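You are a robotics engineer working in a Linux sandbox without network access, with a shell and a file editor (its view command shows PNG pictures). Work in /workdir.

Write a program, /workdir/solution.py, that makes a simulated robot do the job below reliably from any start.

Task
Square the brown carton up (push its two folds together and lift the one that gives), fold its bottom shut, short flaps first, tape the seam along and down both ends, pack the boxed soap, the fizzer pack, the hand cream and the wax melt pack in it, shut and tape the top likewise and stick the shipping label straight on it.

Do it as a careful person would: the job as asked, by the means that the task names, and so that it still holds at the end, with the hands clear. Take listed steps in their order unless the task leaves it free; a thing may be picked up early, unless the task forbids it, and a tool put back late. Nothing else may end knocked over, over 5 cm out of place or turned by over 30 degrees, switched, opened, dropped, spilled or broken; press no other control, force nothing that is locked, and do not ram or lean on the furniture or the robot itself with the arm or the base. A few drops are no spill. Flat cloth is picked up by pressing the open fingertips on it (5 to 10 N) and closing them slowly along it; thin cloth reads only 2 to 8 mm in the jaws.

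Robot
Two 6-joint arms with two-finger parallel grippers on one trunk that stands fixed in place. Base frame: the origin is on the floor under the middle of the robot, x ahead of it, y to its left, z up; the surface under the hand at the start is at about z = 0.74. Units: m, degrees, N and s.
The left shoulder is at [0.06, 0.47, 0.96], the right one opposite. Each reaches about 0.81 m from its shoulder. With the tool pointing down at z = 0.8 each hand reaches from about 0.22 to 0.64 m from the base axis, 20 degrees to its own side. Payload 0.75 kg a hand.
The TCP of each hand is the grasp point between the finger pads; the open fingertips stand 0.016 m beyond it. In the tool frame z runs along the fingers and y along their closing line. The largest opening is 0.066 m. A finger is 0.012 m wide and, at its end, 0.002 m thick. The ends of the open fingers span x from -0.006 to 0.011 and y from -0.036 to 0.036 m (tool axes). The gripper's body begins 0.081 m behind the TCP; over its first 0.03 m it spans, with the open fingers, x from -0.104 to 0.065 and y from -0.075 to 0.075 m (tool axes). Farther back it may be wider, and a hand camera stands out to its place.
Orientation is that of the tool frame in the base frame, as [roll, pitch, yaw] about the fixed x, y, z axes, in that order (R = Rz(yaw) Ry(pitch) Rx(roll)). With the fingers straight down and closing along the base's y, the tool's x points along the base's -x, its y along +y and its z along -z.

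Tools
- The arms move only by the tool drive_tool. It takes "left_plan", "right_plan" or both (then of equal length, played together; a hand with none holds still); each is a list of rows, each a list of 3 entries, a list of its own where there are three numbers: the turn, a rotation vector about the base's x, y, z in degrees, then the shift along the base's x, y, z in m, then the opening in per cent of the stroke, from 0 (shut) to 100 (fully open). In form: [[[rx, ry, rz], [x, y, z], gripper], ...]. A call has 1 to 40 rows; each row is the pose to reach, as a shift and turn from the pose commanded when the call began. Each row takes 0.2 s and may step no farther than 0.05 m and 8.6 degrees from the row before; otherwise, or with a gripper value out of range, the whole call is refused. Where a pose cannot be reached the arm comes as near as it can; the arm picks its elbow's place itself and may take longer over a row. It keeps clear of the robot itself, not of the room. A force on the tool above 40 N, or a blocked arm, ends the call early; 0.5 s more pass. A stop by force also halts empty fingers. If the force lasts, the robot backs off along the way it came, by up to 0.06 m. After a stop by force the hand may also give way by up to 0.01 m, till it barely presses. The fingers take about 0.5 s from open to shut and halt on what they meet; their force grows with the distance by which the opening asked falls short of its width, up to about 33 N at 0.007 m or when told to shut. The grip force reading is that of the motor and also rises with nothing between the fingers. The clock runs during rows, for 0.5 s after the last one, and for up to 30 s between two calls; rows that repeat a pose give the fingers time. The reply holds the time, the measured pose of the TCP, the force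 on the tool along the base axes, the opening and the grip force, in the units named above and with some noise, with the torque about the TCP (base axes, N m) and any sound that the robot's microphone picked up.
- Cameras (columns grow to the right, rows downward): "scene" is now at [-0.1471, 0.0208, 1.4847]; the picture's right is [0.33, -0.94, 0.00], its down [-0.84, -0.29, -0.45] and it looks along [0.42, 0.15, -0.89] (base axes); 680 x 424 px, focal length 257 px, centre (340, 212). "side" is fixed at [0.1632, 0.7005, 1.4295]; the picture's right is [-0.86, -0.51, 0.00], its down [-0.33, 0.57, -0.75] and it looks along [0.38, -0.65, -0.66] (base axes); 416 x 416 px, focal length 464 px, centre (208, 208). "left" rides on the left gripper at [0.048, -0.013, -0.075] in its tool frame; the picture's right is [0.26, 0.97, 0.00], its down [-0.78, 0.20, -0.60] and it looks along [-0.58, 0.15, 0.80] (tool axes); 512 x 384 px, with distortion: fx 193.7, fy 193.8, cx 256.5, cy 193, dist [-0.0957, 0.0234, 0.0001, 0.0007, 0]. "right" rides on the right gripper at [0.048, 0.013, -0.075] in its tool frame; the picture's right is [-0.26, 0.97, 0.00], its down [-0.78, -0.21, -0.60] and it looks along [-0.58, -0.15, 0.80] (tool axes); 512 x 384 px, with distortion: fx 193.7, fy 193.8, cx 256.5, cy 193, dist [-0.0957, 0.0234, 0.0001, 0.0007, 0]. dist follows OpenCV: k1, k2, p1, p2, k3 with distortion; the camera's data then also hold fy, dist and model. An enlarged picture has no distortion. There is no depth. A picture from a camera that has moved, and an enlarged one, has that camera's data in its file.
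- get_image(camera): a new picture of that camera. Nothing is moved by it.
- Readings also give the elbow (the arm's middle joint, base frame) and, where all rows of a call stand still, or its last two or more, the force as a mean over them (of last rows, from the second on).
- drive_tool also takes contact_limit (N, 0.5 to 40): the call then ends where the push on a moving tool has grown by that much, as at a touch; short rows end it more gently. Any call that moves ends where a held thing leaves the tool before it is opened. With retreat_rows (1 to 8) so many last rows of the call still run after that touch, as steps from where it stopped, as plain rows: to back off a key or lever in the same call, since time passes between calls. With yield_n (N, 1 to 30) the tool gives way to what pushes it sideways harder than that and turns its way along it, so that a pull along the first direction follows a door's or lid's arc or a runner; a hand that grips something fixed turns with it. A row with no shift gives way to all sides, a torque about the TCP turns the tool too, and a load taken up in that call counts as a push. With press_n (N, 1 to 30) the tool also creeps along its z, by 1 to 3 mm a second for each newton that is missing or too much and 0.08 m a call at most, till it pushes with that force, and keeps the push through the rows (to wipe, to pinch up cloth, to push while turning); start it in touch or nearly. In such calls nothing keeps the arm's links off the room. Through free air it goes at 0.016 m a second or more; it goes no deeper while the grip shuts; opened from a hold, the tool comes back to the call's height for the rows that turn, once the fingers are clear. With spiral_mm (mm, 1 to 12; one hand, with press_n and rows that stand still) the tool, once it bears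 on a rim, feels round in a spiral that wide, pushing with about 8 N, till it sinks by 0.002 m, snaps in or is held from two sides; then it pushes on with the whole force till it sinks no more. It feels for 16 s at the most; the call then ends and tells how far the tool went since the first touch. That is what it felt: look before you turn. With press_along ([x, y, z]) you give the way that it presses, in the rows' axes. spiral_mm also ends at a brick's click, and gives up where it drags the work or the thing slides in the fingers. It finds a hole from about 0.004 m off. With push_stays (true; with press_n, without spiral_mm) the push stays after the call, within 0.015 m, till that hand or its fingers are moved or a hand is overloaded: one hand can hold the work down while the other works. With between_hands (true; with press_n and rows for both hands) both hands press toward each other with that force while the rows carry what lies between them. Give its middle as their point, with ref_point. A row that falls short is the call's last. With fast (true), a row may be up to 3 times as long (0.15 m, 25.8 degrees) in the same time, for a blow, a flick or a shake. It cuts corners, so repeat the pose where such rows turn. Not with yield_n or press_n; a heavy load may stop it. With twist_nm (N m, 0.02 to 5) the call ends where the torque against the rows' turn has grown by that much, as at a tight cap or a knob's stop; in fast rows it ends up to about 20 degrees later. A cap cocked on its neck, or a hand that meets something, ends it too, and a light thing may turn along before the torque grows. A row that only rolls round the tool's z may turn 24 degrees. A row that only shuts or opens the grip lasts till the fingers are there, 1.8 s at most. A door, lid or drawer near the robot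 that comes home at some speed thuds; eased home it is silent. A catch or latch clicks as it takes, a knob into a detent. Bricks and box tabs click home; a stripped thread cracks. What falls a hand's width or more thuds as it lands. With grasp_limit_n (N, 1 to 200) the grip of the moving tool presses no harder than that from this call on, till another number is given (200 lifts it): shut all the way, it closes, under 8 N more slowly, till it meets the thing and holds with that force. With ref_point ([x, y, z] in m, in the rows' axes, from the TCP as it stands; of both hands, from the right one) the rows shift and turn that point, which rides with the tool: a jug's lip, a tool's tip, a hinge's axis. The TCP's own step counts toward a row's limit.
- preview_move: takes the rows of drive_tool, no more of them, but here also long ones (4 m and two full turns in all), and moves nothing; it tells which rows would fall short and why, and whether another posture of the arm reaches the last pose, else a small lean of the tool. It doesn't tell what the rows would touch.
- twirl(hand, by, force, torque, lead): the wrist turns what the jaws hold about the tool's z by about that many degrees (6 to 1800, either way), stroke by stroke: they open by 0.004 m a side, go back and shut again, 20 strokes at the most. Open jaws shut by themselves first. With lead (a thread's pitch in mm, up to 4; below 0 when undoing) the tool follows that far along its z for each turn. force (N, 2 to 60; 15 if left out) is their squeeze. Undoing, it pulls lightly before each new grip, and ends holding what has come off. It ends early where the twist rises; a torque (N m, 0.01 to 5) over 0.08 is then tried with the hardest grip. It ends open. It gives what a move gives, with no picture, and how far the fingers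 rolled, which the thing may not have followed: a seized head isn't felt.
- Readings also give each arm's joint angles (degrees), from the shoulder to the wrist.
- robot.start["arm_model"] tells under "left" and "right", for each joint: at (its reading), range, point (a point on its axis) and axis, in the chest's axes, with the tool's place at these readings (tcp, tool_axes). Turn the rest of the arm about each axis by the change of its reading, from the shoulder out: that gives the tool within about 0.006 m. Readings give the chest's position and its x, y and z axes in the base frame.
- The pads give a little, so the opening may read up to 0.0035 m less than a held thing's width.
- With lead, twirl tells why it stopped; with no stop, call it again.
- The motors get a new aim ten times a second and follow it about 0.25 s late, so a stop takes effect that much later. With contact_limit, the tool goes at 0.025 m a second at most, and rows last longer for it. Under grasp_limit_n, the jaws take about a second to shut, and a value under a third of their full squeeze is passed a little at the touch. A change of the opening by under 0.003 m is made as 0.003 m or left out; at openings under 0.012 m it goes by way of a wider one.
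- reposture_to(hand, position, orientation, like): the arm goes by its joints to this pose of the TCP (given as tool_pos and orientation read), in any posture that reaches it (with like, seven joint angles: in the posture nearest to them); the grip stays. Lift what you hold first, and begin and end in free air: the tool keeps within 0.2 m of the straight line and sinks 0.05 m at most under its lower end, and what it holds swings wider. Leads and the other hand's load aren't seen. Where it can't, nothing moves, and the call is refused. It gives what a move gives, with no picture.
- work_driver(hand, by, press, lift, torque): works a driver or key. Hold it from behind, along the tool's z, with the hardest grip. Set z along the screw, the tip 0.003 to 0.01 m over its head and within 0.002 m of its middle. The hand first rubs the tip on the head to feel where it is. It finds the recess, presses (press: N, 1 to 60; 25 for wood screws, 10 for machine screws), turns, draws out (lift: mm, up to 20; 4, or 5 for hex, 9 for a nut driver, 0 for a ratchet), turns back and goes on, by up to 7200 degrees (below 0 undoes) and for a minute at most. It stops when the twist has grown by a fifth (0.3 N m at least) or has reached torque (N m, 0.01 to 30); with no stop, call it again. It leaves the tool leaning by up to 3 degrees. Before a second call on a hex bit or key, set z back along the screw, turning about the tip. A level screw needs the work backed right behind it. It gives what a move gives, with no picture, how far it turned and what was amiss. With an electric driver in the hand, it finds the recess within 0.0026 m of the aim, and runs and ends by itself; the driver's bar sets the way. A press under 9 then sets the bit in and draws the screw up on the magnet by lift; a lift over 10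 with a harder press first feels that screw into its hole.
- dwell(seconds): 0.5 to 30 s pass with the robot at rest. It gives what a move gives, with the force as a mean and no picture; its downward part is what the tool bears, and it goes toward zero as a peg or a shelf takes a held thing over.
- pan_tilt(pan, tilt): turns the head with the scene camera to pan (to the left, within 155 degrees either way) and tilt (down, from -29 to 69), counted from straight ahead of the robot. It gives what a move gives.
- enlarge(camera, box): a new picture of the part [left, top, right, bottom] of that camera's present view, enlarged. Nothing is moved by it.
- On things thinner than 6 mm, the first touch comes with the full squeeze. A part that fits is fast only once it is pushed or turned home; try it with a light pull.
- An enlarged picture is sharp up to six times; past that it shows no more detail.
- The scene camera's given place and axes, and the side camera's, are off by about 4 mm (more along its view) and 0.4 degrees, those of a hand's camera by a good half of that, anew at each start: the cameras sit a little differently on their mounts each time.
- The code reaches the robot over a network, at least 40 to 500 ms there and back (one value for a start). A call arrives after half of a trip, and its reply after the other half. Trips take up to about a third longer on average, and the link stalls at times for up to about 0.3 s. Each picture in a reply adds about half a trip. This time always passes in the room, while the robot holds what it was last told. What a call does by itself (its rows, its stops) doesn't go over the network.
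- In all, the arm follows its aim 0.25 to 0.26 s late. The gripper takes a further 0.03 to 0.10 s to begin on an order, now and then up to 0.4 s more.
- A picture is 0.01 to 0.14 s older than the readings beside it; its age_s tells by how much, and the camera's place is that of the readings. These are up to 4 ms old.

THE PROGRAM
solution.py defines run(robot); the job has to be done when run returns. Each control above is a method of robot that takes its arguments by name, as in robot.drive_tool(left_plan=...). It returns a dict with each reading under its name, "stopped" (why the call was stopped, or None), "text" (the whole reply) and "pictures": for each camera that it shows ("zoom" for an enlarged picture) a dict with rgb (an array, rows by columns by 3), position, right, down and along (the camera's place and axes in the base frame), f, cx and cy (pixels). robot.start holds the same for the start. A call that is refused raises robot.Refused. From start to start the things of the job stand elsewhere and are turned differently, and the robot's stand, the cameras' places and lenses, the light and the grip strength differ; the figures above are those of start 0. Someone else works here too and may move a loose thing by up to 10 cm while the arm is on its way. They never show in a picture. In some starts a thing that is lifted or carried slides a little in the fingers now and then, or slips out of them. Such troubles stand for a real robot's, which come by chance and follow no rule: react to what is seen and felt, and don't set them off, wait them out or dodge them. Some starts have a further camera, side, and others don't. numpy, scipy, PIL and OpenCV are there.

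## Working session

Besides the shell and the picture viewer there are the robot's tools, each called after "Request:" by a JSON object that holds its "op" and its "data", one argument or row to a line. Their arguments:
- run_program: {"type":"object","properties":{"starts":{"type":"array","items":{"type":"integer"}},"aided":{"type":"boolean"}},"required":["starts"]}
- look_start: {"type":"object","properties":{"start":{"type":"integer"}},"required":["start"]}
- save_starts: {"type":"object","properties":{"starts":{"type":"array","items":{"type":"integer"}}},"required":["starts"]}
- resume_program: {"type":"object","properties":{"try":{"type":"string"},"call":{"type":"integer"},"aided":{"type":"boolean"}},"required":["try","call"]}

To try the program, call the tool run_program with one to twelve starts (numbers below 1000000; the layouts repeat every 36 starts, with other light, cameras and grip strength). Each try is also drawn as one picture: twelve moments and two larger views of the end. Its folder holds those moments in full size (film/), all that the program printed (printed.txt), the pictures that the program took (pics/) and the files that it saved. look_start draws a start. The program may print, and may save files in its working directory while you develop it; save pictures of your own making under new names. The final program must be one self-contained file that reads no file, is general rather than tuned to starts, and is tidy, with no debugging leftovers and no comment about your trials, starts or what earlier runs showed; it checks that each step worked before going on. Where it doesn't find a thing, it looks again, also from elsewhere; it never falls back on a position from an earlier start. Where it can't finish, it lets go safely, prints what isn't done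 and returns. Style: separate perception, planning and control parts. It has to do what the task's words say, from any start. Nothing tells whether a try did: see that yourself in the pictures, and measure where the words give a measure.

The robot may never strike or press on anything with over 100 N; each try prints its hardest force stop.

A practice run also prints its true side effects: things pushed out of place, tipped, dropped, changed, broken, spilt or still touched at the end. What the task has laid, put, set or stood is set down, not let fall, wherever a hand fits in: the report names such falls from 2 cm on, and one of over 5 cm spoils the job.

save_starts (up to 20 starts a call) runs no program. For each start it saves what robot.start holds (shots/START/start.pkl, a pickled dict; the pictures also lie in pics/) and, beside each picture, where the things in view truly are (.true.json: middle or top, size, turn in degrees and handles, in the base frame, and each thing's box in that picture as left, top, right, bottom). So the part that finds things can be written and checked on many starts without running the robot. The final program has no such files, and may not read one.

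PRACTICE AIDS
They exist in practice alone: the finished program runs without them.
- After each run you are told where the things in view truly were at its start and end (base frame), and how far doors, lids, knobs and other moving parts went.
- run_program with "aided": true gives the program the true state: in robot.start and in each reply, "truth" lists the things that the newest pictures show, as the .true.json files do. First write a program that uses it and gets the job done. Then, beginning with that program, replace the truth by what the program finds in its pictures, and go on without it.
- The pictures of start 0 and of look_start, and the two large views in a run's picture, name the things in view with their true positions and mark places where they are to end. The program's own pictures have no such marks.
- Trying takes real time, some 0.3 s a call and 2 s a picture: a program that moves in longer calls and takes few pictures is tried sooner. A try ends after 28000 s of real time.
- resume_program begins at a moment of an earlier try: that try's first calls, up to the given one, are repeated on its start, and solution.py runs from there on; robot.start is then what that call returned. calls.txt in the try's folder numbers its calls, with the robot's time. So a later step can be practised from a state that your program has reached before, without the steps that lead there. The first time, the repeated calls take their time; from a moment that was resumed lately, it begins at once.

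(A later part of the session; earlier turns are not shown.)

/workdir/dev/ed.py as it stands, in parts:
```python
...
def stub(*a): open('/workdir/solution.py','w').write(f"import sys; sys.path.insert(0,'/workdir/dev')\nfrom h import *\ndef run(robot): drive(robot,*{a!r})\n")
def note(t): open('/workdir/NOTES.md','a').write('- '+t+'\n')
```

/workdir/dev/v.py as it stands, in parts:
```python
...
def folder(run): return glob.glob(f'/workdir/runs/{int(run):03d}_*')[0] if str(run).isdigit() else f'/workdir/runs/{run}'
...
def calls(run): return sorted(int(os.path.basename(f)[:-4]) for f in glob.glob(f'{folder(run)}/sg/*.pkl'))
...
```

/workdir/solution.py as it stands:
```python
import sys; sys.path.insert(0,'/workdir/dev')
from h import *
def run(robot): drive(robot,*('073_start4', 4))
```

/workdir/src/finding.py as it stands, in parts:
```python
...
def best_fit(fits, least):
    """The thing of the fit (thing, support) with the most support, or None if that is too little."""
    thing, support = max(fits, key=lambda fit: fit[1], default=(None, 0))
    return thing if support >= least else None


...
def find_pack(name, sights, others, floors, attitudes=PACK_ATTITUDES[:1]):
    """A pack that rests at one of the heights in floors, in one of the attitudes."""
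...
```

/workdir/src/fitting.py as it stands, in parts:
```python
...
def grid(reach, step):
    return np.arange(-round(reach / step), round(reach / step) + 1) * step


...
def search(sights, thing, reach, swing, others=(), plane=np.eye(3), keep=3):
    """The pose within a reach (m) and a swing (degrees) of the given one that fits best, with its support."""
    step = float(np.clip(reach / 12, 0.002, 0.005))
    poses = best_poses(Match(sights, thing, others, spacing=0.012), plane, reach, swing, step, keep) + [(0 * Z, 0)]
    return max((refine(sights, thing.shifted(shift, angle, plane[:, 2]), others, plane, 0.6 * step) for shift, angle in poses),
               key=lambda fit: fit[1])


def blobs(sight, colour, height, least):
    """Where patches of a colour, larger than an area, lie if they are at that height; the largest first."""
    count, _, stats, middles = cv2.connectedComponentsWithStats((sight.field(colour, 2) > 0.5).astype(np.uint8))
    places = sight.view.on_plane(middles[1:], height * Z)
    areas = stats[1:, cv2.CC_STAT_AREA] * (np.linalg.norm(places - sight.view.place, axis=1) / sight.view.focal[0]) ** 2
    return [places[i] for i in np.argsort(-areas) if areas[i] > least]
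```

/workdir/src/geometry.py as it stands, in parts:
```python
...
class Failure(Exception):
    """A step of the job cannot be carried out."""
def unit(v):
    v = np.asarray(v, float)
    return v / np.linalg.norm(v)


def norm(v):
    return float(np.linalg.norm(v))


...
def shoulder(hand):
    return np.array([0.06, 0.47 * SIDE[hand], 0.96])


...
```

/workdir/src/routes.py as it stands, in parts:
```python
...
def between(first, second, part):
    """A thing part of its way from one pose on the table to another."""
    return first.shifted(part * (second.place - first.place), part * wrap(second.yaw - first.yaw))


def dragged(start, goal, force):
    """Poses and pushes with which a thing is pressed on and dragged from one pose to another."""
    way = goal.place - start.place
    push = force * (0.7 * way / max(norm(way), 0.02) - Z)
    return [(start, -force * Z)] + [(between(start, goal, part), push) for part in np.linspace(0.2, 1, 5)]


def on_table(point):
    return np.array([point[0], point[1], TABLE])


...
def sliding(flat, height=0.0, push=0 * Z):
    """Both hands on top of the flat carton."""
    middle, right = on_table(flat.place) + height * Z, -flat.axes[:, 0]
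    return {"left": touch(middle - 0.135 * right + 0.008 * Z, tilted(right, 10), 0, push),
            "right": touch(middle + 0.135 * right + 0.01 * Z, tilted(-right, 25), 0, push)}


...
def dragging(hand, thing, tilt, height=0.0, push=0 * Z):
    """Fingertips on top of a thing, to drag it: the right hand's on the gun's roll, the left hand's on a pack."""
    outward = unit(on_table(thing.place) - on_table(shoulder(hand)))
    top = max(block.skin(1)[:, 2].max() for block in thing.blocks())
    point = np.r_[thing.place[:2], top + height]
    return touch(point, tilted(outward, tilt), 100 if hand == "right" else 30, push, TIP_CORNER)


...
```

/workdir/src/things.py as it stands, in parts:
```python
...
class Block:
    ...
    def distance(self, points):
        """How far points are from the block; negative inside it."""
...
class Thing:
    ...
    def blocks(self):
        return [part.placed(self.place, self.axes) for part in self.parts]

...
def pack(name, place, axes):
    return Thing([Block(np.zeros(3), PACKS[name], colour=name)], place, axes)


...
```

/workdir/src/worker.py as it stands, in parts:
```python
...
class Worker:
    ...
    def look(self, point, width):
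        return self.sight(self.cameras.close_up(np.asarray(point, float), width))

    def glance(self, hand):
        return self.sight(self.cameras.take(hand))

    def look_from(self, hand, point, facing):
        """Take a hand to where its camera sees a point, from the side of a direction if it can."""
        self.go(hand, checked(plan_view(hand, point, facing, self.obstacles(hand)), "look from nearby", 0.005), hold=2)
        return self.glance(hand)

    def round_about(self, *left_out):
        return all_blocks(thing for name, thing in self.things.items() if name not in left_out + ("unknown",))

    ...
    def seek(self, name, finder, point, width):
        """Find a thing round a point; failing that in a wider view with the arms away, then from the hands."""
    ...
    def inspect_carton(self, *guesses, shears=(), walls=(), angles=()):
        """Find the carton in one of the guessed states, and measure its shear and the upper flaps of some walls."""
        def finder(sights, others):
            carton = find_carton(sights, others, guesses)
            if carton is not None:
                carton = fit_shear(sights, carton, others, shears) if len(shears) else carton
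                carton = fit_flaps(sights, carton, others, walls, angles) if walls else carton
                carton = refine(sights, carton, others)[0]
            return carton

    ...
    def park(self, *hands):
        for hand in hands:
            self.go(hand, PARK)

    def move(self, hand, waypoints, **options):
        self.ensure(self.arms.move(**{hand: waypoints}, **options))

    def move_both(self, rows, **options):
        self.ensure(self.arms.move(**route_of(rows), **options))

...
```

View /tmp/a.png

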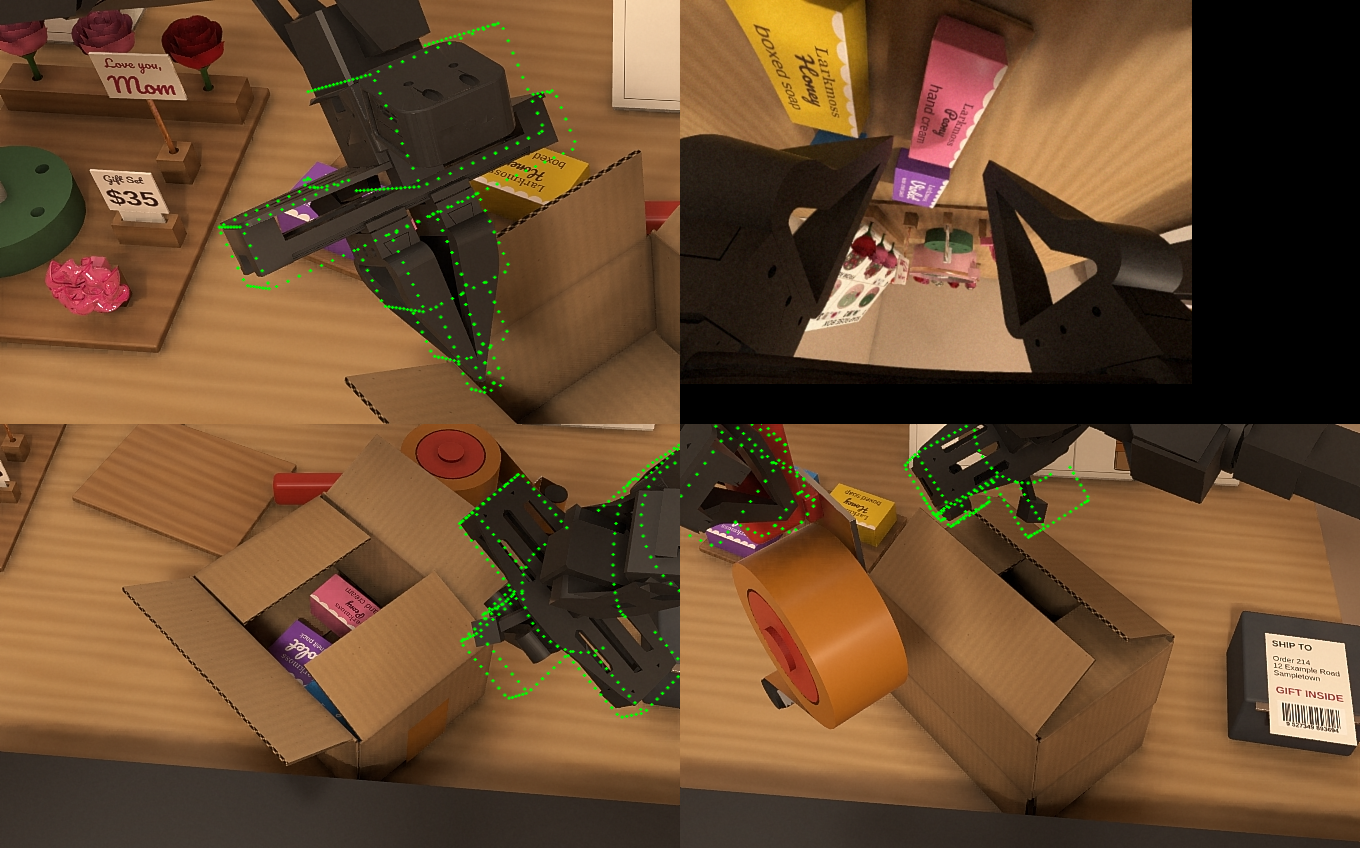

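```bash
cd /workdir && dev/p <<'E'
betw('finding','def find_pack(','def find_bench_edge','''def find_pack(name, sights, others, floor_at, attitudes=PACK_ATTITUDES[:1]):
    """A pack that rests, in one of the attitudes, at the height floor_at(place)."""
    fits = []
    for axes in attitudes:
        height = np.abs(axes[2]) @ PACKS[name]
        for spot in blobs(sights[0], name, TABLE + BOARD / 2 + 0.7 * height, 0.0005)[:3]:
            fits.append(search(sights, pack(name, np.r_[spot[:2], floor_at(spot) + height / 2], axes), 0.016, 90, others, keep=1))
    return best_fit(fits, THING_SEEN)


''')
sub('job','[TABLE + BOARD])','lambda spot: TABLE + BOARD)')
betw('worker','            floors = (TABLE, TABLE + BOARD)','        return self.seek(name, {"gun"','''            return self.seek(name, lambda sights, others: find_pack(name, sights, others, self.bench.floor_at, PACK_ATTITUDES), last.place, 0.5)
''')
sub('planning','    def solids(self','''    def floor_at(self, point):
        """The height of the board, or off it of the table."""
        under = np.r_[point[:2], TABLE + BOARD / 2]
        return TABLE + BOARD * (self.things["board"].blocks()[0].distance(under) < 0)

    def solids(self''')
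sub('worker','if match.patches and match.colour_support','if sum(len(patch[1]) for patch in match.patches) > 70 and match.colour_support')
sub('worker','def seek(self, name, finder, point, width):','def seek(self, name, finder, point, width, hands=()):')
betw('worker','        def with_arms_away','        raise Failure(f"the {name} is not to be seen")','''        def as_it_is():
            return [self.look(point, width)] + [self.glance(hand) for hand in hands]

        def with_arms_away():
            self.park(*HANDS)
            return [self.look(point, 2 * width)]

        def from_hand(hand):
            return [self.look_from(hand, np.asarray(point, float), unit(on_table(shoulder(hand)) - on_table(point)))]

        near = "left" if point[1] > 0 else "right"
        for looking in (as_it_is, with_arms_away, lambda: from_hand(near), lambda: from_hand(OTHER[near])):
            thing = finder(looking(), self.round_about(name))
            if thing is not None:
                self.things[name] = thing
                return thing
''')
sub('worker','walls=(), angles=()):','walls=(), angles=(), hands=()):')
sub('worker','guesses[0].place, 0.62)','guesses[0].place, 0.62, hands)')
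sub('job','angles=np.arange(0, 130, 3))','angles=np.arange(0, 130, 3), hands=HANDS)')
sub('finding','common + grid(9, 3)','common + grid(21, 3)')
betw('routes','def dragged(','def on_table','''def dragged(start, goal, force, parts):
    """Poses and pushes with which a thing is pressed on and dragged over parts of its way from one pose to another."""
    way = goal.place - start.place
    return [(between(start, goal, part), force * (min(part * 3, 0.3) * way / max(norm(way), 0.02) - Z)) for part in parts]


''')
betw('worker','        self.move(hand, [dragging(hand, start, tilt, 0.008)]','        self.things[name] = search(','''        self.pull(lambda pose, *row: {hand: dragging(hand, pose, tilt, *row)}, start, goal, force)
''')
sub('worker','    def drag(self','''    def pull(self, pressing, start, goal, force):
        """Press the hands of the row pressing(pose, height, push) on a thing and move it over the table, making up for their lag."""
        def rows(parts, lags):
            return [{hand: (waypoint[0] + lags[hand], *waypoint[1:]) for hand, waypoint in pressing(pose, 0, push).items()}
                    for pose, push in dragged(start, goal, force, parts)]

        above = pressing(start, 0.01, 0 * Z)
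        self.move_both([above] + rows(np.linspace(0, 0.75, 5), dict.fromkeys(above, 0 * Z)), step=0.008, hold=2)
        self.move_both(rows((0.9, 1), {hand: self.lag(hand) * [1, 1, 0] for hand in above}), step=0.008, hold=2)
        self.move_both([pressing(goal, 0.002, 0 * Z), pressing(goal, 0.045, 0 * Z)], step=0.012)

    def drag(self''')
betw('job','            self.move_both([sliding(flat, 0.012)]','            self.inspect_carton(goal)','            self.pull(sliding, flat, goal, 4)\n')
note('run 074 (start 4) got to long top flaps; added halo penalty to colour fit, closed-loop pull, dev/l (log) dev/t (trace) dev/p (python)')
stub('074_start4',9)
E
```

```text
(no output)
```

Request:
{"op": "resume_program", "data": {
  "try": "074_start4",
  "call": 249,
  "aided": true
}}

```text
start 4: the program ran to its end; ended at 1046 s after 100 calls; force stops 0; side effects: order carton back top is still touched; order carton front top is still touched; hand cream was let fall 3 cm into its place; picture: runs/075_start4/film.png
truly, at the start (base frame, m): brown carton middle [0.329, 0.101, 0.742], turned -79.0 degrees; boxed soap middle [0.576, 0.211, 0.763], turned 70.0 degrees; brown carton inside top [0.286, 0.092, 0.818], turned -79.0 degrees; fizzer pack middle [0.612, 0.308, 0.767], turned 70.0 degrees; hand cream middle [0.5, 0.241, 0.764], turned 70.0 degrees; wax melt pack middle [0.538, 0.339, 0.761], turned 70.0 degrees; shipping label middle [0.338, -0.268, 0.815], turned -95.0 degrees; pink rosette middle [0.438, 0.474, 0.786], turned -90.0 degrees; brown carton back bottom flap middle [0.272, -0.063, 0.751], turned to 0.0 degrees (shut 90.0, open 0.0); brown carton back wall middle [0.359, -0.046, 0.751], turned to 178.0 degrees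 (shut 90.0, open 0.0); brown carton right bottom flap middle [0.283, -0.097, 0.744], turned to -0.0 degrees (shut 90.0, open 0.0); brown carton right wall middle [0.366, -0.08, 0.744], turned to 2.0 degrees (shut 90.0, open 0.0); hat box price card middle [0.512, 0.47, 0.783], turned -90.0 degrees; brown carton front bottom flap middle [0.242, 0.084, 0.742], turned to 0.0 degrees (shut 90.0, open 0.0); greeting card pick middle [0.578, 0.472, 0.805], turned -90.0 degrees; brown carton left bottom flap middle [0.239, 0.119, 0.748], turned to 0.0 degrees (shut 90.0, open 0.0)
truly, at the end (base frame, m): brown carton middle [0.388, 0.025, 0.792], turned -132.0 degrees; boxed soap middle [0.328, 0.023, 0.762], turned -132.0 degrees; fizzer pack middle [0.269, 0.073, 0.766], turned -129.0 degrees; hand cream middle [0.392, 0.08, 0.763], turned 39.0 degrees; wax melt pack middle [0.339, 0.133, 0.76], turned 50.0 degrees; shipping label middle [0.338, -0.268, 0.815], turned -95.0 degrees; brown carton front top flap middle [0.381, 0.031, 0.88], turned to 13.5 degrees (shut 90.0, open 0.0); brown carton back top flap middle [0.29, 0.117, 0.876], turned to 31.1 degrees (shut 90.0, open 0.0); brown carton left top flap middle [0.38, 0.133, 0.841], turned to 86.5 degrees (shut 90.0, open 0.0); brown carton back wall middle [0.276, 0.13, 0.792], turned to 88.9 degrees (shut 90.0, open 0.0); brown carton right top flap middle [0.283, 0.022, 0.844], turned to 82.3 degrees (shut 90.0, open 0.0); brown carton left wall middle [0.406, 0.161, 0.792], turned to 91.1 degrees (shut 90.0, open 0.0); brown carton back bottom flap middle [0.304, 0.105, 0.742], turned to 90.0 degrees (shut 90.0, open 0.0); brown carton front bottom flap middle [0.359, 0.051, 0.742], turned to 90.0 degrees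 (shut 90.0, open 0.0); brown carton right wall middle [0.257, -0.006, 0.792], turned to 91.1 degrees (shut 90.0, open 0.0); brown carton left bottom flap middle [0.38, 0.133, 0.745], turned to 89.7 degrees (shut 90.0, open 0.0)
truly, parts that move: brown carton back bottom flap turns from 90 (shut) to 0 (open) degrees: 0 at the start, -1.3 to 90.3 on the way, 90 at the end; brown carton back wall turns from 90 (shut) to 0 (open) degrees: 178 at the start, 88.7 to 178 on the way, 88.9 at the end; brown carton right bottom flap turns from 90 (shut) to 0 (open) degrees: -0 at the start, -0 to 90.2 on the way, 89.7 at the end; brown carton right wall turns from 90 (shut) to 0 (open) degrees: 2 at the start, 2 to 91.3 on the way, 91.1 at the end; brown carton front bottom flap turns from 90 (shut) to 0 (open) degrees: 0 at the start, 0 to 90.3 on the way, 90 at the end; brown carton left bottom flap turns from 90 (shut) to 0 (open) degrees: 0 at the start, 0 to 90.1 on the way, 89.7 at the end; brown carton left wall turns from 90 (shut) to 0 (open) degrees: 87.9 at the start, 87.9 to 91.3 on the way, 91.1 at the end; brown carton right top flap turns from 90 (shut) to 0 (open) degrees: -0 at the start, -0 to 134.1 on the way, 82.3 at the end
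FAILED 11 fold the long top flaps Failure('the long flaps jam on the short ones') call 349
```

```bash
cd /workdir && W=175 dev/l 075 | grep -v plan; W=230 dev/t 075 330; dev/p <<'E'
C=calls(75); print(C)
f=lambda k:cv2.imread(sorted(glob.glob(folder(75)+'/film/*'))[k])[...,::-1]
E
```

```text
[249] == 9 pack the four things
[254] track hand cream 4 (0.494,0.247,0.764 y72.2) | true [0.5 0.241 0.764] y70.0 t0
[256] pack width 0.0347
[262] hold off 0.003999166630318608
[263] track carton 3 (0.334,0.081,0.793 y49.0) sh91 fl[0, 0, -56, -60] | true [0.392, 0.023, 0.792] y-132.0 t90 batf=-56 frbf=90 frtf=-62 lebf=90 lew=91 riw=91
[265] lag [-0.004 0.001 -0.012]
[269] packed off [-4.971 -4.799 0. ]
[272] track wax melt pack 0 (0.530,0.346,0.761 y70.2) | true [0.538 0.339 0.761] y70.0 t0
[274] pack width 0.0511
[280] hold off 0.006155254418200075
[281] track carton 1 (0.334,0.081,0.793 y48.8) sh91 fl[0, 0, -56, -60] | true [0.393, 0.022, 0.792] y-132.0 t90 babf=90 batf=-56 frtf=-62 lebf=90 letf=-1 lew=91 riw=91
[283] lag [-0.002 0. -0.012]
[287] packed off [-0.141 2.348 0. ]
[292] track fizzer pack 1 (0.604,0.316,0.767 y70.4) | true [0.612 0.308 0.767] y70.0 t0
[294] pack width 0.0412
[300] hold off 0.003120000000000001
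[301] track carton 2 (0.335,0.081,0.793 y49.1) sh91 fl[0, 0, -56, -60] | true [0.393, 0.022, 0.792] y-132.0 t90 babf=90 batf=-56 frtf=-62 letf=-1 lew=91 ribf=90 riw=91
[303] lag [ 0.001 0.001 -0.002]
[307] packed off [1.589 5.799 0. ]
[314] track boxed soap 1 (0.570,0.218,0.763 y70.6) | true [0.576 0.211 0.763] y70.0 t0
[316] pack width 0.0497
[322] hold off 0.004585193561890389
[323] track carton 3 (0.333,0.082,0.793 y48.8) sh91 fl[0, 0, -56, -60] | true [0.391, 0.023, 0.792] y-132.0 t90 batf=-56 frbf=90 frtf=-62 letf=-1 lew=91 ribf=90 riw=91
[325] lag [0.001 0. 0. ]
[329] packed off [ 2.281 -0.873 0. ]
[329] == 10 fold the short top flaps
[333] track carton 1 (0.334,0.083,0.793 y48.8) sh91 fl[0, 0, -56, -60] | true [0.391, 0.023, 0.792] y-132.0 t90 batf=-56 frtf=-62 lebf=90 letf=-1 lew=91 ribf=90 riw=91
[342] seek carton (0.332,0.081,0.793 y48.9) sh90 fl[87, 80, -56, -56] | true [0.391, 0.023, 0.792] y-132.0 t90 batf=-56 frbf=90 frtf=-62 lebf=90 letf=86 lew=91 ribf=90 ritf=81
[342] == 11 fold the long top flaps
[345] track carton 2 (0.333,0.082,0.793 y48.7) sh90 fl[87, 80, -56, -56] | true [0.391, 0.023, 0.792] y-132.0 t90 babf=90 batf=-56 frbf=90 frtf=-62 letf=86 lew=91 ritf=81 riw=
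[349] lag [([ 0.006, -0.003, -0.007]), ([-0.02 , 0.012, -0.004])]
[349] FAILED Traceback (most recent call last):
[330] L p[458.4,185.1,965.9] lag[-0.6,3.3,-1.8] push[0,0,0] F[-4,2,0] w1 | [0.391, 0.023, 0.792] y-132.0 t90 babf=90 batf=-56 frbf=90 frtf=-62 lebf=90 letf=-1 lew=91
[331] R p[245.8,-56.6,960.4] lag[-1.7,1.4,3.8] push[0,0,0] F[0,1,2] w0 | [0.391, 0.023, 0.792] y-132.0 t90 batf=-56 frtf=-62 lebf=90 letf=-1 lew=91 ribf=90 riw=91
[332] L p[458.7,187.3,965.3] lag[-0.9,1.1,-1.1] push[0,0,0] F[-2,0,1] w1 R p[244.5,-56.2,965.6] lag[-0.4,1.0,-1.4] push[0,0,0] F[1,1,1] w0 | [0.391, 0.023, 0.792] y-132.0 t90 batf=-56 frtf=-62 lebf=90 letf=-1 lew=91 ribf=90 riw=91
[334] L p[443.3,172.0,908.5] lag[-1.0,-1.4,0.7] push[0,0,0] F[1,0,2] w1 R p[259.4,-34.5,909.8] lag[2.1,-0.9,-0.7] push[0,0,0] F[-2,-4,0] w0 | [0.391, 0.023, 0.792] y-132.0 t90 batf=-56 frtf=-62 lebf=90 letf=-1 lew=91 ribf=90 riw=9
[335] L p[441.9,169.8,907.7] lag[0.4,0.8,1.5] push[0,0,0] F[2,-1,1] w1 R p[262.8,-35.9,908.8] lag[-1.2,0.5,0.4] push[0,0,0] F[-1,-2,0] w0 | [0.391, 0.023, 0.792] y-132.0 t90 batf=-56 frtf=-62 lebf=90 letf=-1 lew=91 ribf=90 riw=91
[336] L p[441.7,170.6,909.9] lag[0.5,0.0,-0.8] push[0,0,0] F[0,1,2] w1 R p[261.2,-36.0,909.6] lag[0.4,0.5,-0.4] push[0,0,0] F[-2,-4,1] w0 | [0.391, 0.023, 0.792] y-132.0 t90 batf=-56 frtf=-62 lebf=90 letf=-1 lew=91 ribf=90 riw=91
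[337] L p[405.1,133.3,825.8] lag[1.3,-0.4,-0.3] push[2,2,-3] F[0,-3,4] w0 R p[296.7,5.4,825.2] lag[-2.3,-0.3,0.2] push[-2,-2,-3] F[0,-3,3] w0 | [0.391, 0.023, 0.792] y-132.0 t90 frbf=90 frtf=-62 lebf=90 letf=140 lew=91 ribf=90 rit
[339] L p[439.9,170.8,990.5] lag[1.9,-0.0,-1.9] push[0,0,0] F[-6,3,-2] w0 R p[263.4,-34.9,989.3] lag[-2.0,-0.2,-0.7] push[0,0,0] F[2,6,0] w0 | [0.391, 0.023, 0.792] y-132.0 t90 batf=-56 frtf=-62 lebf=90 letf=86 lew=91 ribf=90 ritf
[343] L p[185.9,224.4,986.8] lag[-0.0,-0.7,-2.5] push[0,0,0] F[3,-2,1] w0 | [0.391, 0.023, 0.792] y-132.0 t90 babf=90 batf=-56 frbf=90 frtf=-62 letf=86 lew=91 ribf=90 ritf=81 riw=91
[344] R p[482.4,-61.0,988.3] lag[0.2,1.4,-1.4] push[0,0,0] F[-4,-3,-1] w0 | [0.391, 0.023, 0.792] y-132.0 t90 babf=90 batf=-56 frbf=90 frtf=-62 letf=86 lew=91 ritf=81 riw=91
[346] L p[234.1,183.8,866.9] lag[0.5,-0.3,0.3] push[0,0,0] F[-2,4,2] w0 R p[441.6,-22.2,871.7] lag[-5.1,4.0,-2.7] push[0,0,0] F[2,0,2] w0 | [0.388, 0.026, 0.792] y-132.0 t90 babf=90 batf=-50 frbf=90 frtf=-62 lebf=90 letf=86 lew=91
[347] R p[435.6,-18.1,866.3] lag[0.9,-0.1,2.6] push[0,0,0] F[0,-2,2] w0 | [0.388, 0.026, 0.792] y-132.0 t90 babf=90 batf=-50 frbf=90 frtf=-57 lebf=90 letf=86 lew=91 ritf=81
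[348] R p[436.3,-17.7,868.5] lag[0.3,-0.5,0.5] push[0,0,0] F[0,-1,1] w0 | [0.388, 0.026, 0.792] y-132.0 t90 babf=90 batf=-50 frbf=90 frtf=-56 lebf=90 letf=86 lew=91 ritf=81
[349] L p[298.8,124.7,906.1] lag[6.0,-2.7,-6.5] push[4,-3,-4] F[-15,18,19] w0 R p[385.4,32.4,905.8] lag[-20.0,11.8,-3.6] push[-4,3,-4] F[2,-16,9] w0 | [0.388, 0.025, 0.792] y-132.0 t90 babf=90 batf=31 frbf=90 frtf=13 lebf=90 letf=
[250, 253, 254, 262, 263, 268, 269, 271, 272, 280, 281, 286, 287, 291, 292, 300, 301, 306, 307, 313, 314, 322, 323, 328, 329, 333, 340, 341, 342, 345]
```

```bash
cd /workdir && wc -l src/*.py && cat solution.py
```

```text
   205 src/control.py
    92 src/finding.py
   171 src/fitting.py
   135 src/geometry.py
   418 src/job.py
   315 src/planning.py
   242 src/routes.py
   214 src/things.py
   206 src/vision.py
   245 src/worker.py
  2243 total
import sys; sys.path.insert(0,'/workdir/dev')
from h import *
def run(robot): drive(robot,*('074_start4', 9))
```

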